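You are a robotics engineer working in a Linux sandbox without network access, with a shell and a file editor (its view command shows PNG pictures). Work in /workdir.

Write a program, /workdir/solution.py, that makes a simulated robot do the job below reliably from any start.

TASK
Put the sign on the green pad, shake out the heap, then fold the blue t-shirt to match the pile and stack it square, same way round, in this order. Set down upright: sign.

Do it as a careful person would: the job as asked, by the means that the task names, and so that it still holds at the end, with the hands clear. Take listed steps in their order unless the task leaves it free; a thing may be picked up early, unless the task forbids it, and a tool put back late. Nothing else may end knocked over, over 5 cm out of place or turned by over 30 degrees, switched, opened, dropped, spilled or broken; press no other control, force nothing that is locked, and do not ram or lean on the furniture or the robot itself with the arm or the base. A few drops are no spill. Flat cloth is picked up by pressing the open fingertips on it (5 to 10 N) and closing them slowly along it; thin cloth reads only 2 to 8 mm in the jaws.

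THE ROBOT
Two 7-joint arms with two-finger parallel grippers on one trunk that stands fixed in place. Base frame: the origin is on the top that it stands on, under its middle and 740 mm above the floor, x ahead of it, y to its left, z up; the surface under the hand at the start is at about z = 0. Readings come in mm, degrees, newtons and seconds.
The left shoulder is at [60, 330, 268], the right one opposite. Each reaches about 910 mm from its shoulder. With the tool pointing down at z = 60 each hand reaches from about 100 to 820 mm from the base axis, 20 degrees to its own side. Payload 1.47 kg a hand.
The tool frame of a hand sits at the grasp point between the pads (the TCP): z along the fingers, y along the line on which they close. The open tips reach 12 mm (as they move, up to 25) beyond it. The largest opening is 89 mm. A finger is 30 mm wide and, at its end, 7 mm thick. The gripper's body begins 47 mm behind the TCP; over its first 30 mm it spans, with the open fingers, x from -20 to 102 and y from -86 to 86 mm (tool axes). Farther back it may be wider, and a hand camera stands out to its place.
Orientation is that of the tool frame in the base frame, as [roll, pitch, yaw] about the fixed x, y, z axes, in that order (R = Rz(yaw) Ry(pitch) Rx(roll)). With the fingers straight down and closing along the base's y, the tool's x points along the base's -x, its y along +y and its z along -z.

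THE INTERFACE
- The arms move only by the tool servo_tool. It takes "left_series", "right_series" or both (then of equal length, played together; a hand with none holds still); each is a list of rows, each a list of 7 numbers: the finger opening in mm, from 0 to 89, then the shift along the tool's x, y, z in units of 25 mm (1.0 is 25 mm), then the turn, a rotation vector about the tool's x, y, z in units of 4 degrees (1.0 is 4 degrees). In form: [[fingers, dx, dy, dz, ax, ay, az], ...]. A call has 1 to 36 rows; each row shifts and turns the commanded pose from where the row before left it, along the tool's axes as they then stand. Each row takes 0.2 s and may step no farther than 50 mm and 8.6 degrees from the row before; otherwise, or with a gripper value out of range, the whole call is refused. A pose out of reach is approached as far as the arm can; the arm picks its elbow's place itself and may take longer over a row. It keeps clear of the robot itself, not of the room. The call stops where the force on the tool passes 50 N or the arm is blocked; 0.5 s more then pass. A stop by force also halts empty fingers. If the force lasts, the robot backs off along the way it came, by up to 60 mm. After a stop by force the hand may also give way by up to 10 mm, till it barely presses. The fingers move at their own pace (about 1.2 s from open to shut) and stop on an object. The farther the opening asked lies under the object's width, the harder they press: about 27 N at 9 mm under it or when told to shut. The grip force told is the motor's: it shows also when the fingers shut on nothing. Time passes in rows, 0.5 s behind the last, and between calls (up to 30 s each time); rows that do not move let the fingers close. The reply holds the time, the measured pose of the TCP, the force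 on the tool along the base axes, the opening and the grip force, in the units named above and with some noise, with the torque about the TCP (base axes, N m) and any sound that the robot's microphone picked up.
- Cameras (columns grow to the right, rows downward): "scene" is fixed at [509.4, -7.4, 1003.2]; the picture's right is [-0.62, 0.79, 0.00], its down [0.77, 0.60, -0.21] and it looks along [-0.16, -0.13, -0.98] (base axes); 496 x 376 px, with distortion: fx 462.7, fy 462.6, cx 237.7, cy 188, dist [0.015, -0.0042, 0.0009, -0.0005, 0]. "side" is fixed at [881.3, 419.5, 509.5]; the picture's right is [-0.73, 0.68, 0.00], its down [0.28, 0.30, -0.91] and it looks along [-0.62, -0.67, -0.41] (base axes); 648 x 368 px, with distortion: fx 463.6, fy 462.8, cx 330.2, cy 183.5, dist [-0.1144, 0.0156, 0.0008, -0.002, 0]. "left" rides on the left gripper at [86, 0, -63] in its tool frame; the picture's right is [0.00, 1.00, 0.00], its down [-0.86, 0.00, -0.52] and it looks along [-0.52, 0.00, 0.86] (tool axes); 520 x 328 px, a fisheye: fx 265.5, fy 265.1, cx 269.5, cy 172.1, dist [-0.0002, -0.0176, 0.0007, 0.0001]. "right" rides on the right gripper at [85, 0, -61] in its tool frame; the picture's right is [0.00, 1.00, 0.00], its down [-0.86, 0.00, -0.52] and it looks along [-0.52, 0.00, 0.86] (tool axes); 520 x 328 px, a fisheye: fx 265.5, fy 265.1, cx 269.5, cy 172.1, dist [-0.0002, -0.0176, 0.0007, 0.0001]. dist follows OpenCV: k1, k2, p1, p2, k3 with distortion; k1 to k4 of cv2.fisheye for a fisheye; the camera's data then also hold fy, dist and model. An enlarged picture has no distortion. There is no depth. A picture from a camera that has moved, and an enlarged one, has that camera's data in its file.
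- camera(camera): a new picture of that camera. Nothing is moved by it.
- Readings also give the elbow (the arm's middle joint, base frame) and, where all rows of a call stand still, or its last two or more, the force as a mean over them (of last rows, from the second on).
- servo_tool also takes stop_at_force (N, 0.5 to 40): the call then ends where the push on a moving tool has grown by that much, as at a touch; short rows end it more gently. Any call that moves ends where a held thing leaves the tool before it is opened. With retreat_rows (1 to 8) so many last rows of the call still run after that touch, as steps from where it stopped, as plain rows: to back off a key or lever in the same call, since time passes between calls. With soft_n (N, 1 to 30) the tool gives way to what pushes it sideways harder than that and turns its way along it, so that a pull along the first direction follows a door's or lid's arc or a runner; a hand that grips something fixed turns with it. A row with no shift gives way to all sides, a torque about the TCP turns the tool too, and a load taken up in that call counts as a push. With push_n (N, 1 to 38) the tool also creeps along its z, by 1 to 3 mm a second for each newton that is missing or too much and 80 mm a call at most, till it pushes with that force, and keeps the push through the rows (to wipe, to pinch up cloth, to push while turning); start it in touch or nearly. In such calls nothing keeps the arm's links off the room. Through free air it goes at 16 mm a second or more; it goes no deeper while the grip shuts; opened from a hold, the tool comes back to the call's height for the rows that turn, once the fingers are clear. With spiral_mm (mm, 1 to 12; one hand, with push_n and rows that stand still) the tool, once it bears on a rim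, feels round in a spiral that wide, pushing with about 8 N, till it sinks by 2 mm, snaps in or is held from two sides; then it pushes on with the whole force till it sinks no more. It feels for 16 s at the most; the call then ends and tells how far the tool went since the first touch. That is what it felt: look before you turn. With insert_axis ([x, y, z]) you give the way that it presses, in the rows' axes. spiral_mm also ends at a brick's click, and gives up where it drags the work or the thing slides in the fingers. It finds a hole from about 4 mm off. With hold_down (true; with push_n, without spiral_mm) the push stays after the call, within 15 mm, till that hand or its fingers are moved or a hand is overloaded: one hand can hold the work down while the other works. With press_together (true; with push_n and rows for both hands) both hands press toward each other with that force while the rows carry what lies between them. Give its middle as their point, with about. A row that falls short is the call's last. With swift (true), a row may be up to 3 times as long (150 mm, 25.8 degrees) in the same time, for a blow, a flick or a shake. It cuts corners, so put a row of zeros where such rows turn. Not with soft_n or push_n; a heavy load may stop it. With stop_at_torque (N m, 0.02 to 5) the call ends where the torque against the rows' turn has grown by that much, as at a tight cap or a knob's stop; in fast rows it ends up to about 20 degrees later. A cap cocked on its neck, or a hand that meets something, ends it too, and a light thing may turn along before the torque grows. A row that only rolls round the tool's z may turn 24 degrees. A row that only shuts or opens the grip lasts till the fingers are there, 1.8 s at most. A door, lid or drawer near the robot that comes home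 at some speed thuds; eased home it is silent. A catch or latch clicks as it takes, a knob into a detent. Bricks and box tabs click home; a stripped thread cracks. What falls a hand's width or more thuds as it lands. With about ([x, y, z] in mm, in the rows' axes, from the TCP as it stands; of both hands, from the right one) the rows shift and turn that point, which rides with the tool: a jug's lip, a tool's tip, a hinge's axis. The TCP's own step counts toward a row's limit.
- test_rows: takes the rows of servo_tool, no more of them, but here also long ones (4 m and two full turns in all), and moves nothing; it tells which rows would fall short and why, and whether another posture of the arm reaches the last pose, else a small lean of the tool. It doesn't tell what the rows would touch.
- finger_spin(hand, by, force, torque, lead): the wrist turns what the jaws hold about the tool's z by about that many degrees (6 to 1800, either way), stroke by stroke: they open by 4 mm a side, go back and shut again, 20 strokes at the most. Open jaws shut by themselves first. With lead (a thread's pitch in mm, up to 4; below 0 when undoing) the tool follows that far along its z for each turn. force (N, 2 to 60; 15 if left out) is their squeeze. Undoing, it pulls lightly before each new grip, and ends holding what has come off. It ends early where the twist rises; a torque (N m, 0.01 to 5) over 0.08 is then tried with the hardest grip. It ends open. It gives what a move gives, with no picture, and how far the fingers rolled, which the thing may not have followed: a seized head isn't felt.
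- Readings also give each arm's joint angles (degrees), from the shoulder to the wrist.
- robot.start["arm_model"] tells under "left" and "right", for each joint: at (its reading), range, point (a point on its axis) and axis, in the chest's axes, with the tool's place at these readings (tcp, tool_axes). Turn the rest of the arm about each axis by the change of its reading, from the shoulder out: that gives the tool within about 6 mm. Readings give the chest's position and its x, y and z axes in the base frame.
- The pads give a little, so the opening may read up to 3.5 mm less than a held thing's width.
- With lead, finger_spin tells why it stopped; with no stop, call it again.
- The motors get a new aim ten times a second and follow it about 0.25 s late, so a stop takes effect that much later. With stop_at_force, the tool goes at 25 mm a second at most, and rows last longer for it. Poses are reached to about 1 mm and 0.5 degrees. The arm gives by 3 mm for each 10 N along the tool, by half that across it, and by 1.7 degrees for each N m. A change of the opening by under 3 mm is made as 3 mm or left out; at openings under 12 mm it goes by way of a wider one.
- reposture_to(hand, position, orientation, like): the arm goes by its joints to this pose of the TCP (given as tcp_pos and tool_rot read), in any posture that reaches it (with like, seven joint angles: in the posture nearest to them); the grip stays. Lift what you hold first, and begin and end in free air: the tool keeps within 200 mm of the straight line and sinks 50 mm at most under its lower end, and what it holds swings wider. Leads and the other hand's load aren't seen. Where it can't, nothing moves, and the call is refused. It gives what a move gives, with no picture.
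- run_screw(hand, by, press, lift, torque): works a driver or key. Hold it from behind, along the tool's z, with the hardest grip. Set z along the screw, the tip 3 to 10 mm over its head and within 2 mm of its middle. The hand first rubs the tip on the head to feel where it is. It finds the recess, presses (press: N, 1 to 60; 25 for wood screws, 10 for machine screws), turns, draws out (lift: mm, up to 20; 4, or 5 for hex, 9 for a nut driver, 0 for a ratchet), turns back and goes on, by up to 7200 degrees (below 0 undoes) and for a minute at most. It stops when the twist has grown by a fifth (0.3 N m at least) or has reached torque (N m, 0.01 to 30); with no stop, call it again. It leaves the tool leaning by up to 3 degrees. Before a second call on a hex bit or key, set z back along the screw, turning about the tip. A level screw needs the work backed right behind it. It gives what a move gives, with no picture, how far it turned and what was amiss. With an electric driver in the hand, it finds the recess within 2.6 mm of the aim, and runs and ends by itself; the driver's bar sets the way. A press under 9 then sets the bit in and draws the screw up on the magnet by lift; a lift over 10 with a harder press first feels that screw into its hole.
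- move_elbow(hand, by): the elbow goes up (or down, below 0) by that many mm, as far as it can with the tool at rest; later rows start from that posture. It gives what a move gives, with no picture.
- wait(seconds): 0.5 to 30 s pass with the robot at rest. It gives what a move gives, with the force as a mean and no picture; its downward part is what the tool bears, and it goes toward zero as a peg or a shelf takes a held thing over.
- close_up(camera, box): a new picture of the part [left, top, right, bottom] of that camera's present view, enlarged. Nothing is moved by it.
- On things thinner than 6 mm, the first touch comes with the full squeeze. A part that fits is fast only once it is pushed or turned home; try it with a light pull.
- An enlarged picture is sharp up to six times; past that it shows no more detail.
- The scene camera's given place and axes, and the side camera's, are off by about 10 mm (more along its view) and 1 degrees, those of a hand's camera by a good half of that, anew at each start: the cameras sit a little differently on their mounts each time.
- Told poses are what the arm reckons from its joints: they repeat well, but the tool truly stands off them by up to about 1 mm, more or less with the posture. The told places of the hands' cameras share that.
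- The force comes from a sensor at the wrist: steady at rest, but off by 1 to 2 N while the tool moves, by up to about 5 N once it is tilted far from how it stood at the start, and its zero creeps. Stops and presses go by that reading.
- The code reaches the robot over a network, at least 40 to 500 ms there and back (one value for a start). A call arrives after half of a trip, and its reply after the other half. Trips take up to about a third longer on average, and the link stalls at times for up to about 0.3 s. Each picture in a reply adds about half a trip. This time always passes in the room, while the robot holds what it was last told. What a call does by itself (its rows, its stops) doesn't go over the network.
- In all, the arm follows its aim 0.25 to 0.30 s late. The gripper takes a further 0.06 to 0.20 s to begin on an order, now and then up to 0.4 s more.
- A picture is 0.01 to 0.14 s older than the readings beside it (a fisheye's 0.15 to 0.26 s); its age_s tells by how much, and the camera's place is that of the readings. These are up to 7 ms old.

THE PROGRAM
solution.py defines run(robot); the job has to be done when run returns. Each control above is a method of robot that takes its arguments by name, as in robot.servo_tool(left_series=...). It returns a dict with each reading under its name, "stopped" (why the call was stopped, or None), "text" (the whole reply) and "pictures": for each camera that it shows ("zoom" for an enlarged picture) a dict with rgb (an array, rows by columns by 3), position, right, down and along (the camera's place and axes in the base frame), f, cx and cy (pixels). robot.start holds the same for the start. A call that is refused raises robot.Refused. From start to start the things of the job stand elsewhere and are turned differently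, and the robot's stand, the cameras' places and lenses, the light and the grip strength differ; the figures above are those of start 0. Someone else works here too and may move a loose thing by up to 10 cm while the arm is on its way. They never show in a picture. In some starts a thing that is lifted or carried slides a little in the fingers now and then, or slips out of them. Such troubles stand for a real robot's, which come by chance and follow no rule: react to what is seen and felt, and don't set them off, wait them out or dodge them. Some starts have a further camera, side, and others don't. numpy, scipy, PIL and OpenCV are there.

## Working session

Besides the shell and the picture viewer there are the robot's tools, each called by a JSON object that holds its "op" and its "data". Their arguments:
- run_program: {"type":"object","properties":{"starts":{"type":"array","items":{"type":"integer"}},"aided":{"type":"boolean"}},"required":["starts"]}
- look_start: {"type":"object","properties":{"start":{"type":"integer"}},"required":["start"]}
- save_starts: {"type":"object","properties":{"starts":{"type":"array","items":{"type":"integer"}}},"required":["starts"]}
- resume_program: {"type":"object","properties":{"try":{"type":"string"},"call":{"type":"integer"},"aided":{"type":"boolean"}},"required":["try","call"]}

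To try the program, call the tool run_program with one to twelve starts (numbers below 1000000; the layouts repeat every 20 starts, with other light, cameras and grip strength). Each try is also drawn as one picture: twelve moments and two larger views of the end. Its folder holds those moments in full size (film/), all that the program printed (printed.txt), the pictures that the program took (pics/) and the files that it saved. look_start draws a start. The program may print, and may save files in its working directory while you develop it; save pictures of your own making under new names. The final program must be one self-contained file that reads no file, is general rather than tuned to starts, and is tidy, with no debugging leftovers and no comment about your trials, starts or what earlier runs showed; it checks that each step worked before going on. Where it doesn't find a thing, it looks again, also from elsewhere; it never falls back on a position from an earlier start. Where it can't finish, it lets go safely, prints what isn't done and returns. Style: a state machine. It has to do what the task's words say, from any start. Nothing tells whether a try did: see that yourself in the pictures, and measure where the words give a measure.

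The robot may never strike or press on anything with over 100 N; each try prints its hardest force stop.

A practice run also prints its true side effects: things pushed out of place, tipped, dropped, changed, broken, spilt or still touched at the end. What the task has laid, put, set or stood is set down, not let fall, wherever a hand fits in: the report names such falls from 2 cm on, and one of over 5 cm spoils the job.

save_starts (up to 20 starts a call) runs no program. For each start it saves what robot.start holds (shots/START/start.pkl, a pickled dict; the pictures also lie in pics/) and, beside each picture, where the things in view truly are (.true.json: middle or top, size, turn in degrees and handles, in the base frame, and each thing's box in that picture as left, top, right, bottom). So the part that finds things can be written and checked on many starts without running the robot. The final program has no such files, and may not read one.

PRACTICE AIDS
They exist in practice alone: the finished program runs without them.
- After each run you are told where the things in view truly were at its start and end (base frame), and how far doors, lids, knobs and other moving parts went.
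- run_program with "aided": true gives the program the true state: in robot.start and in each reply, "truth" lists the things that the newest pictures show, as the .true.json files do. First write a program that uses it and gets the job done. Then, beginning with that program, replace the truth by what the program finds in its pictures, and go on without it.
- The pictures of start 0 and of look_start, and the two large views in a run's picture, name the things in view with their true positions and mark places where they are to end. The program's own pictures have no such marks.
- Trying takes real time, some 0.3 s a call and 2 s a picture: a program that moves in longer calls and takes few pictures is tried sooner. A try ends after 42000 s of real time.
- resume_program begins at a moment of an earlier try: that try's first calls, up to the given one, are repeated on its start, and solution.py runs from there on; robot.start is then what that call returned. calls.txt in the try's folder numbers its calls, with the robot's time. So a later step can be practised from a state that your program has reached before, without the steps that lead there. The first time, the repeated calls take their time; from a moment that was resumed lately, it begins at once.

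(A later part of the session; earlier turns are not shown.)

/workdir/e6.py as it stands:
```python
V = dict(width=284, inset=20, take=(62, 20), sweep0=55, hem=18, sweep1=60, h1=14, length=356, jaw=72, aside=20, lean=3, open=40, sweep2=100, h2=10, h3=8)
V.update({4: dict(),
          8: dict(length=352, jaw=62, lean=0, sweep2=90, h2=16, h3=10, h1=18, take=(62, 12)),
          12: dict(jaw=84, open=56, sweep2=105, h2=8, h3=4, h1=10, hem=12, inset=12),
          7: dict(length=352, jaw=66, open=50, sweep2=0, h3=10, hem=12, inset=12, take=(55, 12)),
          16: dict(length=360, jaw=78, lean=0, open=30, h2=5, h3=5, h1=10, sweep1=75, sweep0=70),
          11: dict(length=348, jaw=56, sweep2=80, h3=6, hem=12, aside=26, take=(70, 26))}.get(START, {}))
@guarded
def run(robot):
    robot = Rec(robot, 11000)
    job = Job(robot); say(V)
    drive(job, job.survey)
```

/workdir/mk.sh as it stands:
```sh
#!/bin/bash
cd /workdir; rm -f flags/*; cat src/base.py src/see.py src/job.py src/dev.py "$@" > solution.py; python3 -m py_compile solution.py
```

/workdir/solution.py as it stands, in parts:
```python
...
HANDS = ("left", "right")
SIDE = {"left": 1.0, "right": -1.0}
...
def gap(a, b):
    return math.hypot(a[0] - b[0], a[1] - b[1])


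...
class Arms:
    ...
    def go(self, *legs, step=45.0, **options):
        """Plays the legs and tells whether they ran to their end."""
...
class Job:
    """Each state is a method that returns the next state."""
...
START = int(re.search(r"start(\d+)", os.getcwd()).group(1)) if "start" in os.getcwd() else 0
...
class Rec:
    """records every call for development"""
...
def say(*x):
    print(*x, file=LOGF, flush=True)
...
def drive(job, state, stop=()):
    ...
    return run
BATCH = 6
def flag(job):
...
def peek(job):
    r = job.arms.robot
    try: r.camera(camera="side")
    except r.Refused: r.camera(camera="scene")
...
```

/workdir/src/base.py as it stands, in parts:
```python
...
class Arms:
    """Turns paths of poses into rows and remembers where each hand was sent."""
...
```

```bash
cd /workdir; cat src/see.py
```

```text
# The top view: a grid over the table.
CELL = 2.0
ORIGIN = vec(-20, -760)
GRID = ORIGIN + CELL * np.moveaxis(np.indices((410, 690)), 0, -1)

# The things. The flat t-shirt's frame has x across it, toward the wearer's left when it lies face up,
# and y from the hem toward the collar, where it is zero.
SIGN_SIZE = vec(80, 26, 40)
PAD_TOP = 6.0
LENGTH = 672.0
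HALF_OUTLINE = vec([0, -17], [45, -12], [74, 1], [92, -14], [143, -35], [200, -59], [363, -168], [293, -288],
                   [240, -281], [235, -LENGTH])
SHOULDER_LINE, SLEEVE_END, HEM_CORNER = HALF_OUTLINE[2:7], HALF_OUTLINE[6], HALF_OUTLINE[-1]
SPOT = vec(0, -236)
OUTLINE = np.vstack([HALF_OUTLINE[::-1], HALF_OUTLINE[1:] * [-1, 1]])
PRINT_AREA = vec([-75, -150], [75, -150], [75, -325], [-75, -325])


def cell(xy):
    return (np.asarray(xy, float)[..., :2] - ORIGIN) / CELL


def sample(layer, xy):
    return ndimage.map_coordinates(layer.astype(np.float32), cell(np.atleast_2d(xy)).T, order=1)


def region(polygon):
    mask = np.zeros(GRID.shape[:2], np.uint8)
    return cv2.fillPoly(mask, [np.rint(cell(polygon)[:, ::-1]).astype(np.int32)], 1) > 0


def morph(mask, operation, radius):
    size = 2 * round(radius / CELL) + 1
    return cv2.morphologyEx(mask.astype(np.uint8), operation,
                            cv2.getStructuringElement(cv2.MORPH_ELLIPSE, (size, size))) > 0


def area(mask):
    return mask.sum() * CELL ** 2


def blobs(mask, least):
    """The connected parts of a mask, their holes filled, the largest first."""
    labels, count = ndimage.label(ndimage.binary_fill_holes(mask))
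    sizes = np.bincount(labels.ravel())[1:] * CELL ** 2
    return [labels == k + 1 for k in np.argsort(-sizes) if sizes[k] >= least]


class Box:
    """A rectangle on the table; its heading is that of its long side."""

    def __init__(self, centre, size, direction):
        self.centre, self.size, self.heading = np.asarray(centre, float), np.asarray(size, float), direction

    @classmethod
    def around(cls, mask):
        centre, size, direction = cv2.minAreaRect(GRID[mask].astype(np.float32))
        return cls(centre, sorted(size)[::-1], wrap(direction + 90 * (size[1] > size[0]), 180))

    def place(self, local):
        return self.centre + turned(local, self.heading)

    def local(self, xy):
        return turned(np.asarray(xy)[..., :2] - self.centre, -self.heading)

    def region(self, margin=0.0):
        return region(self.place(vec([1, 1], [-1, 1], [-1, -1], [1, -1]) * (self.size / 2 + margin)))


def tones(rgb):
    """Blueness, greenness and brightness, as logarithms."""
    r, g, b = np.moveaxis(np.log(np.maximum(rgb, 0) + 4), -1, 0)
    return np.stack([b - r, g - r, (r + g + b) / 3], -1)


def resample(camera, points):
    pixels = camera.project(points).astype(np.float32)
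    rgb = cv2.GaussianBlur(camera.rgb.astype(np.float32), (0, 0), 0.6)
    inside = ((pixels > 1) & (pixels < vec(*rgb.shape[1::-1]) - 2)).all(-1)
    return cv2.remap(rgb, pixels[..., 0], pixels[..., 1], cv2.INTER_CUBIC), inside


def level(xy, z):
    return np.concatenate([xy, np.full(xy.shape[:-1] + (1,), z)], -1)


def table_tone(camera, known=None):
    """The tones of the bare table in a picture; all colours are judged against them."""
    rgb, inside = resample(camera, level(GRID[70:330:2, ::2], 0.0))
    t = tones(rgb)[inside]
    if known is None:
        return np.median(t[t[:, 0] < np.percentile(t[:, 0], 50)], 0)
    t = t[(np.abs(t[:, :2] - known[:2]) < [0.22, 0.1]).all(1)]
    return np.median(t, 0) if len(t) > 300 else known


class TopView:
    """What some pictures show of one level plane, sorted by colour."""

    def __init__(self, cameras, z):
        points = level(GRID, z)
        best, tone = np.zeros(GRID.shape[:2]), np.zeros(points.shape)
        for camera in cameras:
            rgb, inside = resample(camera, points)
            t = tones(rgb) - camera.table
            fingers = morph(morph((t[..., 2] < -1.15) & (t[..., 0] < 0.7), cv2.MORPH_OPEN, 8), cv2.MORPH_DILATE, 8)
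            worth = inside * np.where(fingers, 1e-3, 1.0) * (camera.pos[2] - z) ** 2 / \
                np.linalg.norm(points - camera.pos, axis=-1) ** 3
            tone[worth > best] = t[worth > best]
            best = np.maximum(best, worth)
        blue, green, bright = np.moveaxis(tone, -1, 0)
        self.tone = tone  # dev
        self.bare = (best > 0) & (np.abs(blue) < 0.3) & (np.abs(green) < 0.16) & (bright > -1.2)
        core = morph((blue > 0.8) & (blue - green > 0.46), cv2.MORPH_OPEN, 4)
        self.blue = morph(core, cv2.MORPH_DILATE, 4) & (blue > 0.55)
        self.red = (green < -0.38) & (green < blue / 2 - 0.25)
        self.green = morph((green > 0.26) & (green > blue / 2 + 0.02) & (bright > -1.2), cv2.MORPH_OPEN, 6)
        self.orange = (blue < -0.4) & (green > blue / 2)
        self.pale = (best > 0) & (blue < 0.8) & (bright > -0.45)


def edge_points(mask, step=8.0):
    """Evenly spaced points of a mask's outline, with their outward normals."""
    contours, _ = cv2.findContours(mask.astype(np.uint8), cv2.RETR_EXTERNAL, cv2.CHAIN_APPROX_NONE)
    line = ORIGIN + CELL * max(contours, key=len)[:, 0, ::-1]
    points, normals = along_outline(ndimage.gaussian_filter1d(line, 1.5, axis=0, mode="wrap"), step)
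    return points + normals * CELL / 2, normals


def along_outline(polygon, step):
    line = np.vstack([polygon, polygon[:1]])
    run = np.append(0, np.cumsum(np.linalg.norm(np.diff(line, axis=0), axis=1)))
    at = np.arange(0, run[-1], step)
    points, ahead, behind = (np.stack([np.interp((at + d) % run[-1], run, line[:, i]) for i in (0, 1)], -1)
                             for d in (0, 6, -6))
    sense = np.sign(np.sum(line[:-1, 0] * line[1:, 1] - line[1:, 0] * line[:-1, 1]))
    normals = turned(ahead - behind, -90) * sense
    return points, normals / np.maximum(np.linalg.norm(normals, axis=1, keepdims=True), 1e-9)


MODEL, MODEL_NORMALS = along_outline(OUTLINE, 8.0)


class Cloth:
    """The t-shirt's footprint, and the part of its outline that borders on the bare table."""

    def __init__(self, view, mask):
        self.mask = mask
        inner = morph(mask, cv2.MORPH_ERODE, 10)
        self.ink = view.pale & inner
        self.spot = next((GRID[spot].mean(0) for spot in blobs(view.orange & inner, 400)), None)
        self.outline, normals = edge_points(mask)
        self.free = sample(view.bare, self.outline + 8 * normals) > 0.5
        self.outward = normals
        self.points, self.normals = self.outline[self.free], normals[self.free]

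    def edge(self, start, direction, within=60.0):
        """Where a line from inside the cloth leaves it, looking that far to either side of start."""
        line = start + np.arange(-within, within, 1.0)[:, None] * direction
        inside = sample(self.mask, line) > 0.5
        leaves = np.flatnonzero(inside[:-1] & ~inside[1:])
        return line[min(leaves, key=lambda k: abs(k - within))] if len(leaves) else None

    def grab(self, tip):
        """A place just inside a point of the outline, and the way from there into the cloth."""
        inward = unit(GRID[self.mask & (np.linalg.norm(GRID - tip, axis=-1) < 55)].mean(0) - tip)
        return tip + 22 * inward, inward

    def corner(self, near, outward):
        """The grab at the corner that points a given way near a place."""
        return self.grab(max(self.outline, key=lambda p: p @ outward - 3 * max(gap(p, near) - 60, 0)))

    def tips(self):
        """Grabs at the points that stick out of the footprint, the most marked first."""
        depth = ndimage.distance_transform_edt(self.mask) * CELL
        core = GRID[depth >= min(70.0, 0.7 * depth.max())]
        out, nearest = spatial.cKDTree(core).query(self.outline)
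        peaks = np.flatnonzero(out == ndimage.maximum_filter1d(out, 15, mode="wrap"))
        return [self.grab(self.outline[k]) for k in sorted(peaks, key=lambda k: -out[k])]


class Lie:
    """The flat t-shirt's outline, or a part of it, laid where it best meets the visible edges of the cloth."""

    def __init__(self, cloth, origin, turn, part=1.0, spot_weight=3.0):
        self.cloth, self.origin, self.turn = cloth, np.array(origin, float), float(turn)
        tree = spatial.cKDTree(np.hstack([cloth.points, 25 * cloth.normals]))
        for tolerance in (26, 20, 15, 12, 12):
            points, normals = self.place(MODEL), turned(MODEL_NORMALS, self.turn)
            distance, k = tree.query(np.hstack([points, 25 * normals]))
            goals, weight = cloth.points[k], np.maximum(1 - (distance / tolerance) ** 2, 0) * part
            if cloth.spot is not None:
                points, goals = np.vstack([points] + [self.place(SPOT)] * 2), np.vstack([goals] + [cloth.spot] * 2)
                normals = np.vstack([normals, np.eye(2)])
                weight = np.append(weight, [spot_weight * max(self.spot_match(), 0)] * 2)
            pivot = np.average(points, 0, weight + 1e-6)
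            slope = np.column_stack([normals, np.sum(turned(points - pivot, 90) * normals, 1) / 200]) * weight[:, None]
            miss = np.sum((goals - points) * normals, 1) * weight
            move = np.linalg.solve(slope.T @ slope + 0.3 * np.eye(3), slope.T @ miss)
            self.origin = pivot + move[:2] + turned(self.origin - pivot, math.degrees(move[2] / 200))
            self.turn = wrap(self.turn + math.degrees(move[2] / 200))
        distance, _ = tree.query(np.hstack([self.place(MODEL), 25 * turned(MODEL_NORMALS, self.turn)]))
        self.met = distance < 18
        self.stray = area(cloth.mask & ~morph(region(self.place(OUTLINE)), cv2.MORPH_DILATE, 14))
        self.face_up = area(cloth.ink & region(self.place(PRINT_AREA))) > 500
        self.score = 8 * np.maximum(1 - (distance / 20) ** 2, 0).sum() - self.stray / 60 + 150 * self.spot_match()

    def place(self, local):
        return self.origin + turned(local, self.turn)

    def local(self, xy):
        return turned(np.asarray(xy)[..., :2] - self.origin, -self.turn)

    def spot_match(self):
        return 0.0 if self.cloth.spot is None else max(1 - (gap(self.place(SPOT), self.cloth.spot) / 60) ** 2, -1)

    def shows(self, local, radius):
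        """The share of the outline near a point of the flat t-shirt that is seen where it should be."""
        return self.met[np.linalg.norm(MODEL - local, axis=1) < radius].mean()

    def covered(self, half_width, top, bottom):
        """The share of a stripe down the t-shirt's middle in which there is cloth."""
        stripe = vec([-half_width, top], [half_width, top], [half_width, bottom], [-half_width, bottom])
        return self.cloth.mask[region(self.place(stripe))].mean()

    def at_end(self, end):
        """The fit of the shoulders alone (end 1) or of the lower body alone (end -1), since cloth shears."""
        if end > 0:
            return Lie(self.cloth, self.origin, self.turn, MODEL[:, 1] > -110, 0.5)
        return Lie(self.cloth, self.origin, self.turn, MODEL[:, 1] < -300)

    @classmethod
    def find(cls, cloth, possible=lambda lie: True):
        if len(cloth.points) < 20:
            return None
        middle = cloth.points.mean(0)
        votes = np.zeros((90, 120, 120), np.float32)
        pivot = vec(0, -LENGTH / 2)
        for k in range(90):
            i, j = np.nonzero(turned(MODEL_NORMALS, 4 * k) @ cloth.normals.T > 0.96)
            bins = np.rint((cloth.points[j] - turned(MODEL[i] - pivot, 4 * k) - middle) / 8 + 60).astype(int)
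            bins = bins[((bins >= 0) & (bins < 120)).all(1)]
            np.add.at(votes[k], (bins[:, 0], bins[:, 1]), 1)
        votes = ndimage.gaussian_filter(votes, (0.5, 1, 1), mode="wrap")
        peaks = np.argwhere((votes == ndimage.maximum_filter(votes, (5, 7, 7), mode="wrap")) & (votes > 0))
        peaks = sorted(peaks, key=lambda p: -votes[tuple(p)])[:24]
        seeds = [(middle + (p[1:] - 60) * 8 - turned(pivot, 4 * p[0]), 4 * p[0]) for p in peaks]
        if cloth.spot is not None:
            seeds += [(cloth.spot - turned(SPOT, turn), turn) for turn in range(-12, 61, 6)]
        return max(filter(possible, (cls(cloth, *seed) for seed in seeds)), key=lambda lie: lie.score, default=None)


class Packet(Box):
    """The rectangle of a partly or wholly folded t-shirt; its heading is toward the collar."""

    def __init__(self, cloth, direction):
        for _ in range(3):
            points, normals = turned(cloth.outline, -direction), turned(cloth.outward, -direction)
            sides = [points[normals[:, 1] * side > 0.9] for side in (1, -1)]
            direction += math.degrees(np.mean([np.polyfit(*side.T, 1)[0] for side in sides if len(side) > 5] or 0))
        left, right = (np.median(side[:, 1]) for side in sides)
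        top, bottom = points[:, 0].max(), np.median(points[normals[:, 0] < -0.9, 0])
        super().__init__(turned([top + bottom, left + right], direction) / 2, (top - bottom, left - right), direction)
        self.excess = (np.abs(self.local(cloth.outline)) - self.size / 2).max()

    def below_collar(self, distance, aside=0.0):
        return self.place((self.size[0] / 2 - distance, aside))


class Eyes:
    """The hands' cameras, and what is learnt about their mounts."""

    def __init__(self, arms):
        self.arms = arms
        self.fix = {h: np.zeros(6) for h in HANDS}
        self.table = {h: None for h in HANDS}
        self.mount = {}
        for h in HANDS:
            camera, r = Camera(arms.robot.start["pictures"][h]), arms.axes(h)
            self.mount[h] = (r.T @ (camera.pos - arms.aim[h][:3]), camera.axes @ r)

    def camera(self, hand, picture):
        camera = Camera(picture, self.fix[hand])
        if self.table[hand] is None:
            self.table[hand] = table_tone(camera)
        camera.table = table_tone(camera, self.table[hand])
        return camera

    def look(self, hand):
        return self.camera(hand, self.arms.robot.camera(camera=hand)["pictures"][hand])

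    def look_from(self, poses, *before):
        self.arms.go(*before, {**poses, "step": 110}, {"rows": 2})
        return [self.look(h) for h in poses]

    def over(self, hand, xy, z=520.0):
        """A pose from which the camera looks down on a place, clear of the fingers."""
        lean = np.clip((gap(xy, SHOULDER[hand]) - 170) / 8, 8, 24)
        beyond = (z + 105) * math.tan(math.radians(24 - lean)) - toward(lean) @ [86, -88]
        return reach(hand, np.asarray(xy[:2]) + toward(radial(hand, xy)) * beyond, z, lean=lean)

    def aimed(self, hand, place, twist, target, aside):
        """The pose at a place that shows a target at a given offset from the picture's middle."""
        offset, axes = self.mount[hand]

        def miss(lean):
            r = tool_axes(pose(place, place[2], twist, lean))
            return axes @ r.T @ unit(target - place - r @ offset) - unit([*aside, 1])
        return pose(place, place[2], twist, optimize.least_squares(miss, toward(twist) * 30).x)

    def calibrate(self, shots, spot):
        """Finds how the cameras sit on their mounts from many views of one spot; returns the spot's place."""
        seen = [(h, camera.picture, camera.project(found)) for h, camera in shots
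                for found in [orange_spot(camera, spot)] if found is not None]
        spread = np.tile(vec(0.5, 0.5, 0.5, 4, 4, 4), 2)

        def misses(x):
            fix = dict(zip(HANDS, x[3:].reshape(2, 6)))
            return np.concatenate([x[3:] / spread] + [(Camera(picture, fix[h]).project(x[:3]) - pixel) / 0.5
                                                      for h, picture, pixel in seen])
        if len(seen) < 6:
            return None
        x = optimize.least_squares(misses, np.append(spot, np.zeros(12)), loss="soft_l1", f_scale=3).x
        self.fix = dict(zip(HANDS, x[3:].reshape(2, 6)))
        say("calib", len(seen), x.round(2).tolist(), np.abs(misses(x)[12:]).max() * .5, np.std(misses(x)[12:]) * .5)  # dev
        return x[:3]


def orange_spot(camera, near, within=60):
    """The middle of the print's orange spot, on the level of the point near which it is sought."""
    patch = near[:2] + np.moveaxis(np.indices((2 * within + 1,) * 2), 0, -1) - within
    rgb, inside = resample(camera, level(patch, near[2]))
    t = tones(rgb) - camera.table
    labels, count = ndimage.label(inside & (t[..., 0] < 0.1))
    warm = rgb[..., 0] - rgb[..., 2]
    for k in 1 + np.argsort(-np.bincount(labels.ravel())[1:]):
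        spot = labels == k
        halo = ndimage.binary_dilation(spot, iterations=7)
        rim = ndimage.binary_dilation(halo, iterations=3) & ~halo
        if 150 < spot.sum() < 2000 and inside[rim].all() and (t[rim, 0] > 0.6).mean() > 0.85:
            weight = np.clip((warm[halo] - np.median(warm[rim])) / (warm[spot].max() - np.median(warm[rim])), 0.25, 0.75)
            return np.append(np.average(patch[halo], 0, weight - 0.25), near[2])
    return None
```

```bash
cd /workdir; cat tools.py t2.py mont.py; nproc; free -g
```

```text
import pickle,glob,os,sys,cv2,json,time,numpy as np
exec(open('/workdir/src/base.py').read()); exec(open('/workdir/src/see.py').read())
from mont import mont
def cam(f,fix=np.zeros(6)):
    c=Camera(pickle.load(open(f,'rb')),fix); c.table=table_tone(c,table_tone(c)); return c
def ortho(c,z=0,x=(-200,800),y=(-700,800),s=1.5,grid=True):
    xs=np.arange(x[1],x[0],-s); ys=np.arange(y[1],y[0],-s)
    X,Y=np.meshgrid(xs,ys,indexing='ij')
    uv=c.project(np.stack([X,Y,np.full_like(X,z)],-1)).astype(np.float32)
    im=cv2.remap(np.ascontiguousarray(c.rgb[...,::-1]),uv[...,0],uv[...,1],cv2.INTER_CUBIC)
    if grid:
        for gx in range(int(np.ceil(x[0]/100))*100,x[1],100):
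            for gy in range(int(np.ceil(y[0]/100))*100,y[1],100):
                p=(int((y[1]-gy)/s),int((x[1]-gx)/s)); cv2.circle(im,p,2,(0,255,255) if gx and gy else (0,0,255),-1)
    return im
def sheet(run,pat,out='v/a.jpg',cols=3,w=600):
    fs=[f for f in sorted(glob.glob(f'/workdir/runs/{run}/raw/*.pkl')) if any(p in os.path.basename(f) for p in pat) and '000_' not in f]
    cv2.imwrite(out,mont([np.ascontiguousarray(pickle.load(open(f,'rb'))['rgb'][...,::-1]) for f in fs],cols,w,[os.path.basename(f)[:-4] for f in fs]))
def draw(view,cloth=None,lie=None,pts=(),crop=(60,760,-620,560),s=1.0):
    u,w,br=np.moveaxis(view.tone+vec(-.6,-.19,5.0),-1,0); r=br-(u+w)/3
    im=np.clip(np.exp(np.stack([r+u,r+w,r],-1))-4,0,255).astype(np.uint8)
    im=np.ascontiguousarray(cv2.resize(im,None,fx=s,fy=s,interpolation=cv2.INTER_CUBIC))
    P=lambda p:tuple(np.rint((cell(p)[::-1]+.5)*s-.5).astype(int).tolist())
    if cloth is not None:
        for p,f in zip(cloth.outline,cloth.free): cv2.circle(im,P(p),1 if s>1.4 else 0,(255,255,255) if f else (255,0,255),-1)
    if lie is not None:
        for p,m in zip(lie.place(MODEL),lie.met): cv2.circle(im,P(p),1,(0,255,0) if m else (0,0,255),-1)
    for k,p in enumerate(pts): cv2.circle(im,P(p),4,(0,255,255) if k==0 else (255,255,0),1)
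    a=P((crop[0],crop[2])); b=P((crop[1],crop[3]))
    return np.ascontiguousarray(im[a[1]:b[1],a[0]:b[0]][::-1,::-1])
def fixes(run):
    return pickle.load(open(sorted(glob.glob(f'/workdir/runs/{run}/states/*'))[-1],'rb'))
def cams(run,*idx):
    s=fixes(run); out=[]
    for i in idx:
        f=glob.glob(f'/workdir/runs/{run}/raw/{i:03d}_*.pkl')[0]; h=f[:-4].split('_')[-1]
        c=Camera(pickle.load(open(f,'rb')),s['fix'].get(h,np.zeros(6))); c.table=table_tone(c,s['table'].get(h)); out.append(c)
    return out
def cloth_of(run,*idx,z=4):
    s=fixes(run)['job']; cs=cams(run,*idx); view=TopView(cs,z); on=GRID[...,0]<s['far_edge']; view.bare&=on
    m=blobs(view.blue&on&~Box(*s['pile'][1:]).region(25),5000)[0]
    return cs,view,Cloth(view,m)
import sys
from tools import *
run=sys.argv[1]; starts=sys.argv[2:]
ims=[];lab=[]
for s in starts:
    fs=sorted(glob.glob(f'runs/{run}_start{s}/raw/*_right.pkl'))
    i=int(os.path.basename(fs[-1])[:3]); c,=cams(f'{run}_start{s}',i)
    ims.append(ortho(c,55,(120,660),(-640,-200),0.9,False)); lab.append(f'{s}:{i}')
cv2.imwrite('v/a.jpg',mont(ims,3,489,lab))
import cv2,numpy as np,sys
def mont(ims,cols,w=None,labels=None):
    ims=[cv2.imread(i) if isinstance(i,str) else i for i in ims]
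    if w is None: w=max(i.shape[1] for i in ims)
    ims=[cv2.resize(i,(w,int(i.shape[0]*w/i.shape[1])),interpolation=cv2.INTER_AREA if i.shape[1]>w else cv2.INTER_CUBIC) for i in ims]
    h=max(i.shape[0] for i in ims)
    rows=(len(ims)+cols-1)//cols
    o=np.zeros((rows*h,cols*w,3),np.uint8)
    for k,i in enumerate(ims):
        if i.ndim==2: i=cv2.cvtColor(i,cv2.COLOR_GRAY2BGR)
        i=i.copy()
        if labels: cv2.putText(i,str(labels[k]),(4,16),0,0.5,(0,255,255),2)
        o[k//cols*h:k//cols*h+i.shape[0],k%cols*w:k%cols*w+w]=i
    return o
if __name__=='__main__':
    import os
    out,cols,w=sys.argv[1],int(sys.argv[2]),int(sys.argv[3])
    f=sys.argv[4:]
    cv2.imwrite(out,mont(f,cols,w,[os.path.basename(x)[:-4] for x in f]))
2
               total        used        free      shared  buff/cache   available
Mem:               3           0           3           0           0           3
Swap:              0           0           0
```

```bash
cd /workdir; cat > e6m.py <<'EOF'
_LEGS = []
_go = Arms.go
def _go2(self, *legs, **o):
    _LEGS.append((len(self.robot.log), sys._getframe(1).f_code.co_name + "/" + sys._getframe(2).f_code.co_name, legs, dict(o))); pickle.dump(_LEGS, open("/workdir/v/legs.pkl", "wb"))
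    return _go(self, *legs, **o)
Arms.go = _go2
EOF
./mk.sh e6.py e6m.py; python3 mock.py 4; python3 - <<'EOF'
import pickle,numpy as np
for n,nm,legs,o in pickle.load(open('/workdir/v/legs.pkl','rb')):
    l=[x for x in legs if 'left' in x or 'right' in x]
    print(n,nm,len(legs),o,{h:l[-1][h].round().astype(int).tolist() for h in('left','right') if l and h in l[-1]})
EOF
```

```text
mock end t 205 true fix {'left': [-0.29, -0.08, 0.75, 2.64, -6.57, -0.02], 'right': [-0.28, 0.07, -0.72, 0.97, 0.94, 6.3]}
1 look_from/survey 2 {} {'left': [340, 200, 560, 0, 23, -11], 'right': [340, -380, 560, 0, 25, -4]}
4 look_from/survey 2 {} {'left': [328, 16, 370, 20, 23, -15], 'right': [408, -414, 480, 50, -7, 32]}
7 look_from/survey 2 {} {'left': [388, 36, 510, -20, 34, -11], 'right': [328, -584, 280, 20, 43, 4]}
10 look_from/survey 2 {} {'left': [388, 16, 440, -45, 26, -67], 'right': [408, -414, 200, 0, 9, 1]}
13 look_from/survey 2 {} {'left': [468, -74, 280, -60, 34, -51], 'right': [398, -454, 300, -55, -7, -27]}
16 look_from/survey 2 {} {'left': [448, 6, 310, -115, -40, -65], 'right': [428, -394, 370, -100, 33, -18]}
19 look_from/survey 2 {} {'left': [380, 215, 520, -20, 23, -8], 'right': [373, -405, 430, -13, 23, -6]}
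22 look_from/fetch_sign 2 {} {'right': [479, -193, 520, 18, 23, 7]}
24 hover/fetch_sign 2 {} {'right': [597, -136, 160, 98, 0, 0]}
26 fetch_sign/drive 2 {} {'right': [597, -136, 52, 98, 0, 0]}
27 fetch_sign/drive 1 {'step': 6, 'stop_at_force': 6} {'right': [597, -136, 15, 98, 0, 0]}
28 fetch_sign/drive 1 {} {}
29 place_sign/drive 4 {'step': 25} {'right': [597, -336, 40, 91, 0, 0]}
30 place_sign/drive 1 {'step': 2, 'stop_at_force': 2.5} {'right': [597, -336, 14, 91, 0, 0]}
31 leave_sign/place_sign 2 {} {'right': [597, -336, 75, 91, 0, 0]}
32 hover/check_sign 2 {} {'right': [597, -336, 160, 91, 0, 0]}
34 look_from/look_at_pile 2 {} {'right': [425, -388, 430, -9, 24, -4]}
36 look_from/see_cloth 2 {} {'left': [374, 265, 520, -12, 22, -4], 'right': [367, -68, 520, 40, 18, 16]}
39 take_tip/drive 1 {} {'right': [300, -420, 420, -20, 0, 0]}
40 pinch/take_tip 3 {} {'left': [462, 151, 4, -86, 0, 0]}
41 pinch/take_tip 4 {'push_n': 6} {}
42 carry/draw_out 8 {} {'left': [420, 60, 1020, -130, 93, -70]}
43 carry/draw_out 3 {'step': 80} {'left': [420, 460, 350, -80, 0, 0]}
44 look_from/see_cloth 2 {} {'right': [389, -10, 440, 44, 17, 17]}
46 pinch/take_end 3 {} {'right': [394, -40, 4, -14, 0, 0]}
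47 pinch/take_end 4 {'push_n': 6} {}
48 carry/spread 9 {'step': 110} {'left': [450, 444, 680, -80, 36, 11], 'right': [450, -224, 680, -14, 37, 10]}
49 carry/stretch 1 {'step': 4.5, 'stop_at_force': 3} {'left': [450, 529, 680, -80, 36, 11], 'right': [450, -309, 680, -14, 37, 10]}
50 carry/spread 11 {'step': 70} {'left': [614, 562, 25, -80, 0, 0], 'right': [614, -238, 25, -14, 0, 0]}
51 let_go/spread 2 {} {'left': [614, 562, 115, -80, 0, 0]}
52 look_from/see_cloth 2 {} {'left': [317, 140, 480, -37, 17, -12]}
54 pinch/take_shoulder 3 {} {'left': [323, 129, 4, -44, 0, 0]}
55 pinch/take_shoulder 4 {'push_n': 6} {}
56 carry/lay_flat 2 {'step': 90} {'left': [486, 317, 650, -90, 32, -1], 'right': [474, -177, 710, -59, 43, 16]}
57 carry/stretch 1 {'step': 4.5, 'stop_at_force': 3} {'left': [488, 372, 643, -90, 32, -1], 'right': [472, -232, 717, -59, 43, 16]}
58 carry/lay_flat 10 {'step': 80} {'left': [223, 395, 20, -90, -2, -1], 'right': [207, -204, 20, -59, 0, 0]}
59 let_go/lay_flat 2 {} {'left': [223, 395, 110, -90, 0, 0], 'right': [207, -204, 110, -59, 0, 0]}
60 look_from/see_cloth 2 {} {'left': [374, 265, 520, -12, 22, -4], 'right': [367, -68, 520, 40, 18, 16]}
63 pinch/turn_over 3 {} {'left': [568, 378, 4, -88, 0, 0], 'right': [590, -213, 4, 92, 0, 0]}
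64 pinch/turn_over 4 {'push_n': 6} {}
65 carry/turn_over 14 {'step': 80} {'left': [204, 389, 16, -90, -7, -3], 'right': [204, -211, 16, 90, 0, 0]}
67 let_go/turn_over 2 {} {'left': [204, 389, 106, -90, 0, 0], 'right': [204, -211, 106, 90, 0, 0]}
68 look_from/see_cloth 2 {} {'left': [376, 261, 520, -12, 19, -4], 'right': [348, -69, 520, 42, 18, 16]}
71 pinch/fold_side 3 {} {'left': [622, 293, 4, -90, 0, 0], 'right': [544, -213, 4, 90, 0, 0]}
72 pinch/fold_side 4 {'push_n': 6} {}
73 carry/fold_side 6 {'step': 35} {'left': [382, 293, 21, -90, 0, 0], 'right': [418, -213, 15, 90, 0, 0]}
74 let_go/fold_side 4 {} {'left': [327, 293, 105, -90, 0, 0], 'right': [363, -213, 99, 90, 0, 0]}
75 look_from/see_packet 2 {} {'left': [379, 250, 520, -14, 14, -4], 'right': [310, -71, 520, 46, 17, 17]}
78 pinch/fold_hem 3 {} {'left': [446, -213, 8, -9, 0, 0], 'right': [236, -216, 8, 1, 0, 0]}
79 pinch/fold_hem 4 {'push_n': 6} {}
80 carry/fold_hem 3 {} {'left': [448, -223, 340, -9, 9, -13], 'right': [234, -226, 340, 1, 0, 0]}
82 carry/fold_hem 5 {'step': 35} {'left': [444, 119, 26, -9, 0, 0], 'right': [230, 116, 26, 1, 0, 0]}
83 let_go/fold_hem 4 {} {'left': [443, 179, 104, -9, 0, 0], 'right': [229, 176, 104, 1, 0, 0]}
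84 look_from/see_packet 2 {} {'left': [379, 250, 520, -14, 14, -4], 'right': [310, -71, 520, 46, 17, 17]}
87 look_from/look_at_pile 2 {} {'right': [425, -388, 430, -9, 24, -4]}
89 pinch/stack 3 {} {'left': [210, 159, 10, 1, 0, -3], 'right': [454, 163, 10, 11, 0, -3]}
90 pinch/stack 8 {'push_n': 8} {}
92 carry/stack 4 {} {'left': [211, -46, 400, 1, 0, 0], 'right': [458, -43, 400, 11, 0, 0]}
94 carry/stack 4 {} {'left': [544, -289, 341, -88, 23, -30], 'right': [551, -537, 341, -78, 0, 0]}
96 carry/stack 3 {'step': 35} {'left': [297, -296, 66, -88, 0, 0], 'right': [304, -543, 66, -78, 0, 0]}
98 let_go/stack 4 {} {'left': [198, -299, 146, -88, 0, 0], 'right': [204, -546, 146, -78, 0, 0]}
99 look_from/check_stack 2 {} {'left': [330, 200, 400, -20, 0, 0], 'right': [370, -422, 500, -16, 17, -5]}
103 brush/drive 5 {} {'left': [200, -312, 156, -88, 0, 0], 'right': [206, -532, 156, -78, 0, 0]}
104 look_from/check_stack 2 {} {'left': [330, 200, 400, -20, 0, 0], 'right': [370, -422, 500, -16, 17, -5]}
```

```bash
cd /workdir; cat > e7.py <<'EOF'
V = {}
@guarded
def run(robot):
    robot = Rec(robot, 900)
    job = Job(robot); a = job.arms
    def study(): pass
    job.study = study
    drive(job, job.survey, ("study",))
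    dl, dr = [(0, 0), (-10, -10), (25, 40), (-25, -40), (10, 80), (-10, 0)][START % 6]
    for n, nm, legs, o in pickle.load(open("/workdir/v/legs.pkl", "rb")):
        if n < 36 or "push_n" in o: continue
        o.pop("stop_at_force", None)
        out = []
        for leg in legs:
            leg = {k: (v.copy() if k in HANDS else v) for k, v in leg.items()}
            hs = [h for h in HANDS if h in leg]
            near = any(gap(leg[h], (380, 30)) < 235 for h in hs) or 73 <= n <= 74 or 80 <= n <= 92
            for h in hs:
                leg[h][2] = max(leg[h][2], 175 if near else 18)
                if 46 <= n <= 55: leg[h][3] += 0 if h == "left" else dr
                if n == 49: leg[h][1] -= SIDE[h] * 40
            out.append(leg)
        a.go(*out, **o); say("      n", n, nm, {h: out[-1][h].round().tolist() for h in HANDS if h in out[-1]}, [a.last[h + "_joint angles"] for h in HANDS])
        if n in (96, 98, 103): peek(job)
EOF
./mk.sh e7.py; sed -i 's/^BATCH = 6/BATCH = 9/' solution.py
```

```text
(no output)
```

{"op": "run_program", "data": {"starts": [0,1,2,3,4,5]}}

```text
start 0: the program ran to its end; ended at 172 s after 79 calls; force stops 0; side effects: none; picture: runs/015_start0/film.png
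truly, at the start (base frame, mm): sign middle [574.0, -145.0, 20.0], turned 106.0 degrees; green pad top [589.0, -345.0, 6.0], turned 88.0 degrees; blue tour t-shirt middle [386.0, 15.0, 41.0], its own corners (two of the hem, then the upper outer ends) [[481.0, 28.0, 9.0], [378.0, -7.0, 1.0], [472.0, 122.0, 8.0], [461.0, -49.0, 1.0]], the middle of its top edge [280.0, 50.0, 4.0], 12% lying open; folded tour t-shirt middle [376.0, -416.0, 35.0], turned 89.0 degrees; folded tour t-shirt middle [371.0, -406.0, 15.0], turned 87.0 degrees; shirt board middle [411.0, -411.0, 3.0], turned 88.0 degrees
truly, at the end (base frame, mm): sign middle [596.0, -345.0, 26.0], turned 90.0 degrees; green pad top [589.0, -345.0, 6.0], turned 88.0 degrees; blue tour t-shirt middle [386.0, 15.0, 41.0], its own corners (two of the hem, then the upper outer ends) [[481.0, 28.0, 9.0], [378.0, -7.0, 1.0], [472.0, 122.0, 8.0], [461.0, -49.0, 1.0]], the middle of its top edge [280.0, 50.0, 4.0], 12% lying open

start 1: the program ran to its end; ended at 218 s after 90 calls; force stops 0; side effects: none; picture: runs/015_start1/film.png
truly, at the start (base frame, mm): sign middle [573.0, -158.0, 20.0], turned 68.0 degrees; green pad top [585.0, -348.0, 6.0], turned 90.0 degrees; blue tour t-shirt middle [386.0, 15.0, 41.0], its own corners (two of the hem, then the upper outer ends) [[481.0, 28.0, 9.0], [378.0, -7.0, 1.0], [472.0, 122.0, 8.0], [461.0, -49.0, 1.0]], the middle of its top edge [280.0, 50.0, 4.0], 12% lying open; folded tour t-shirt middle [375.0, -426.0, 35.0], turned 91.0 degrees; folded tour t-shirt middle [369.0, -418.0, 15.0], turned 89.0 degrees; shirt board middle [410.0, -420.0, 3.0], turned 90.0 degrees
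truly, at the end (base frame, mm): sign middle [593.0, -347.0, 26.0], turned 90.0 degrees; green pad top [585.0, -349.0, 6.0], turned 90.0 degrees; blue tour t-shirt middle [386.0, 15.0, 41.0], its own corners (two of the hem, then the upper outer ends) [[481.0, 28.0, 9.0], [378.0, -7.0, 1.0], [472.0, 122.0, 8.0], [461.0, -49.0, 1.0]], the middle of its top edge [280.0, 50.0, 4.0], 12% lying open
truly, parts that move: brown shipping carton back bottom flap turns from 90 (shut) to 0 (open) degrees: 0 at the start, 0 to 0 on the way, 0 at the end; brown shipping carton left wall turns from 90 (shut) to 0 (open) degrees: 2 at the start, 2 to 2 on the way, 2 at the end; brown shipping carton back wall turns from 90 (shut) to 0 (open) degrees: 178 at the start, 178 to 178 on the way, 178 at the end; brown shipping carton left bottom flap turns from 90 (shut) to 0 (open) degrees: 0 at the start, 0 to 0 on the way, 0 at the end

start 2: the program ran to its end; ended at 176 s after 79 calls; force stops 0; side effects: none; picture: runs/015_start2/film.png
truly, at the start (base frame, mm): sign middle [587.0, -161.0, 20.0], turned 78.0 degrees; green pad top [585.0, -348.0, 6.0], turned 90.0 degrees; blue tour t-shirt middle [374.0, 45.0, 41.0], its own corners (two of the hem, then the upper outer ends) [[279.0, 32.0, 9.0], [382.0, 67.0, 1.0], [288.0, -62.0, 8.0], [299.0, 109.0, 1.0]], the middle of its top edge [480.0, 11.0, 4.0], 12% lying open; folded tour t-shirt middle [375.0, -426.0, 35.0], turned 91.0 degrees; folded tour t-shirt middle [369.0, -418.0, 15.0], turned 89.0 degrees; shirt board middle [410.0, -420.0, 3.0], turned 90.0 degrees
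truly, at the end (base frame, mm): sign middle [593.0, -346.0, 26.0], turned 90.0 degrees; green pad top [585.0, -348.0, 6.0], turned 90.0 degrees; blue tour t-shirt middle [374.0, 45.0, 41.0], its own corners (two of the hem, then the upper outer ends) [[279.0, 32.0, 9.0], [382.0, 67.0, 1.0], [288.0, -62.0, 8.0], [299.0, 109.0, 1.0]], the middle of its top edge [480.0, 11.0, 4.0], 12% lying open
truly, parts that move: brown shipping carton left top flap turns from 90 (shut) to 0 (open) degrees: 0 at the start, 0 to 0 on the way, 0 at the end; brown shipping carton back top flap turns from 90 (shut) to 0 (open) degrees: 0 at the start, 0 to 0 on the way, 0 at the end; brown shipping carton left wall turns from 90 (shut) to 0 (open) degrees: 2 at the start, 2 to 2 on the way, 2 at the end; brown shipping carton back wall turns from 90 (shut) to 0 (open) degrees: 178 at the start, 178 to 178 on the way, 178 at the end

start 3: the program ran to its end; ended at 197 s after 89 calls; force stops 0; side effects: none; picture: runs/015_start3/film.png
truly, at the start (base frame, mm): sign middle [600.0, -146.0, 20.0], turned 58.0 degrees; green pad top [585.0, -348.0, 6.0], turned 90.0 degrees; blue tour t-shirt middle [374.0, 45.0, 41.0], its own corners (two of the hem, then the upper outer ends) [[279.0, 32.0, 9.0], [382.0, 67.0, 1.0], [288.0, -62.0, 8.0], [299.0, 109.0, 1.0]], the middle of its top edge [480.0, 11.0, 4.0], 12% lying open; folded tour t-shirt middle [375.0, -426.0, 35.0], turned 91.0 degrees; folded tour t-shirt middle [369.0, -418.0, 15.0], turned 89.0 degrees; shirt board middle [410.0, -420.0, 3.0], turned 90.0 degrees
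truly, at the end (base frame, mm): sign middle [591.0, -347.0, 26.0], turned 90.0 degrees; green pad top [585.0, -348.0, 6.0], turned 90.0 degrees; blue tour t-shirt middle [374.0, 45.0, 41.0], its own corners (two of the hem, then the upper outer ends) [[279.0, 32.0, 9.0], [382.0, 67.0, 1.0], [288.0, -62.0, 8.0], [299.0, 109.0, 1.0]], the middle of its top edge [480.0, 11.0, 4.0], 12% lying open
truly, parts that move: brown shipping carton left wall turns from 90 (shut) to 0 (open) degrees: 2 at the start, 2 to 2 on the way, 2 at the end; brown shipping carton left bottom flap turns from 90 (shut) to 0 (open) degrees: 0 at the start, 0 to 0 on the way, 0 at the end

start 4: the program ran to its end; ended at 181 s after 79 calls; force stops 0; side effects: none; picture: runs/015_start4/film.png
truly, at the start (base frame, mm): sign middle [597.0, -136.0, 20.0], turned 98.0 degrees; green pad top [585.0, -336.0, 6.0], turned 91.0 degrees; blue tour t-shirt middle [386.0, 15.0, 41.0], its own corners (two of the hem, then the upper outer ends) [[481.0, 28.0, 9.0], [378.0, -7.0, 1.0], [472.0, 122.0, 8.0], [461.0, -49.0, 1.0]], the middle of its top edge [280.0, 49.0, 4.0], 12% lying open; folded tour t-shirt middle [376.0, -417.0, 35.0], turned 92.0 degrees; folded tour t-shirt middle [370.0, -411.0, 15.0], turned 90.0 degrees; shirt board middle [411.0, -411.0, 3.0], turned 91.0 degrees; patch plug middle [352.0, -616.0, 11.0], turned 90.0 degrees; patch plug middle [352.0, -656.0, 11.0], turned 90.0 degrees; patch plug middle [352.0, -688.0, 11.0], turned 90.0 degrees; patch lead middle [253.0, -637.0, 7.0]
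truly, at the end (base frame, mm): sign middle [593.0, -334.0, 26.0], turned 90.0 degrees; green pad top [585.0, -336.0, 6.0], turned 91.0 degrees; blue tour t-shirt middle [386.0, 15.0, 41.0], its own corners (two of the hem, then the upper outer ends) [[481.0, 28.0, 9.0], [378.0, -7.0, 1.0], [472.0, 122.0, 8.0], [461.0, -49.0, 1.0]], the middle of its top edge [280.0, 49.0, 4.0], 12% lying open
truly, parts that move: brown shipping carton back bottom flap turns from 90 (shut) to 0 (open) degrees: 0 at the start, 0 to 0 on the way, 0 at the end; brown shipping carton left wall turns from 90 (shut) to 0 (open) degrees: 2 at the start, 2 to 2 on the way, 2 at the end; brown shipping carton back wall turns from 90 (shut) to 0 (open) degrees: 178 at the start, 178 to 178 on the way, 178 at the end; brown shipping carton left bottom flap turns from 90 (shut) to 0 (open) degrees: 0 at the start, 0 to 0 on the way, 0 at the end; brown shipping carton front bottom flap turns from 90 (shut) to 0 (open) degrees: 0 at the start, 0 to 0 on the way, 0 at the end

start 5: the program ran to its end; ended at 191 s after 79 calls; force stops 0; side effects: none; picture: runs/015_start5/film.png
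truly, at the start (base frame, mm): sign middle [577.0, -153.0, 20.0], turned 113.0 degrees; green pad top [585.0, -348.0, 6.0], turned 90.0 degrees; blue tour t-shirt middle [386.0, 15.0, 41.0], its own corners (two of the hem, then the upper outer ends) [[481.0, 28.0, 9.0], [378.0, -7.0, 1.0], [472.0, 122.0, 8.0], [461.0, -49.0, 1.0]], the middle of its top edge [280.0, 49.0, 4.0], 12% lying open; patch lead middle [253.0, -637.0, 7.0]; patch plug middle [352.0, -656.0, 11.0], turned 90.0 degrees; patch plug middle [352.0, -688.0, 11.0], turned 90.0 degrees; patch lead middle [253.0, -709.0, 7.0]; patch plug middle [352.0, -616.0, 11.0], turned 90.0 degrees; patch lead tray middle [288.0, -708.0, 5.0], turned 90.0 degrees; patch plug middle [352.0, -728.0, 11.0], turned 90.0 degrees; patch plug middle [352.0, -760.0, 11.0], turned 90.0 degrees; patch lead middle [253.0, -781.0, 7.0]; power plug middle [133.0, -656.0, 9.0], turned 90.0 degrees; patch plug middle [352.0, -800.0, 11.0], turned 90.0 degrees; power plug middle [133.0, -688.0, 9.0], turned 90.0 degrees; power plug middle [133.0, -616.0, 9.0], turned 90.0 degrees
truly, at the end (base frame, mm): sign middle [594.0, -347.0, 26.0], turned 90.0 degrees; green pad top [585.0, -348.0, 6.0], turned 90.0 degrees; blue tour t-shirt middle [386.0, 15.0, 41.0], its own corners (two of the hem, then the upper outer ends) [[481.0, 28.0, 9.0], [378.0, -7.0, 1.0], [472.0, 122.0, 8.0], [461.0, -49.0, 1.0]], the middle of its top edge [280.0, 49.0, 4.0], 12% lying open
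```

```bash
cd /workdir; for s in 0 1 2 3 4 5; do echo "--- $s"; grep -n -i "reach\|block\|TIMEOUT\|Trace\|stop" runs/015_start$s/log.txt | cut -c1-420 | head -12; done
```

```text
--- 0
23: #30 place_sign real 207 t=34.4 stopped in row 11 (right hand): the force on the tool changed by as mu | r [596, -348, 21, 90, 0, 0] F[0.0, 0.3, 0.3] w26.0
102: #74 run real 681 t=160.1  left hand out of reach, approached as far as the arm can: row 11 (row 11: the arm would meet the other arm; short by 42.0 mm and 7.0 degrees) | l [195, -300, 104, -88, -7, 0] F[-0.2, -0.6, 0.7] w40.0 | r [204, -547, 144, -78, 0, 0] F[-0.5, 0.2, -0.2] w40.5
--- 1
22: #29 place_sign real 213 t=39.2 stopped in row 10 (right hand): the held thing left the tool; the comm | r [606, -281, 40, 90, 0, 0] F[0.4, 0.1, 0.9] w18.8
37: #41 place_sign real 329 t=63.2 stopped in row 11 (right hand): the force on the tool changed by as mu | r [593, -347, 21, 90, 0, 0] F[0.2, -0.3, 0.3] w26.0
116: #85 run real 801 t=204.7  left hand out of reach, approached as far as the arm can: row 11 (row 11: the arm would meet the other arm; short by 44.0 mm and 7.0 degrees) | l [197, -299, 100, -88, -8, -1] F[-0.4, 0.4, -0.5] w40.0 | r [204, -548, 145, -78, 0, 0] F[-0.5, 0.0, 0.0] w40.0
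--- 2
23: #30 place_sign real 215 t=35.9 stopped in row 12 (right hand): the force on the tool changed by as mu | r [593, -347, 21, 90, 0, 0] F[-0.2, 0.0, 0.7] w26.0
102: #74 run real 708 t=164.6  left hand out of reach, approached as far as the arm can: row 11 (row 11: the arm would meet the other arm; short by 31.0 mm and 5.0 degrees) | l [198, -298, 114, -89, -5, 0] F[0.3, 0.4, 0.1] w40.0 | r [204, -548, 144, -78, 0, 0] F[-0.2, -0.2, 0.1] w40.0
--- 3
35: #40 place_sign real 297 t=53.5 stopped in row 9 (right hand): the force on the tool changed by as muc | r [591, -350, 25, 90, 0, 0] F[0.1, 0.1, 0.0] w26.0
--- 4
23: #30 place_sign real 213 t=36.8 stopped in row 11 (right hand): the force on the tool changed by as mu | r [592, -335, 21, 90, 0, 0] F[0.3, -0.1, 0.0] w26.0
--- 5
23: #30 place_sign real 232 t=42.5 stopped in row 12 (right hand): the force on the tool changed by as mu | r [594, -348, 21, 90, 0, 0] F[0.5, 0.4, 0.0] w25.9
102: #74 run real 736 t=177.9  left hand out of reach, approached as far as the arm can: row 11 (row 11: the arm would meet the other arm; short by 40.0 mm and 7.0 degrees) | l [197, -298, 106, -88, -7, 0] F[-0.1, 0.1, 0.1] w40.0 | r [203, -546, 144, -78, 0, 0] F[0.0, 0.1, -0.8] w40.0
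```

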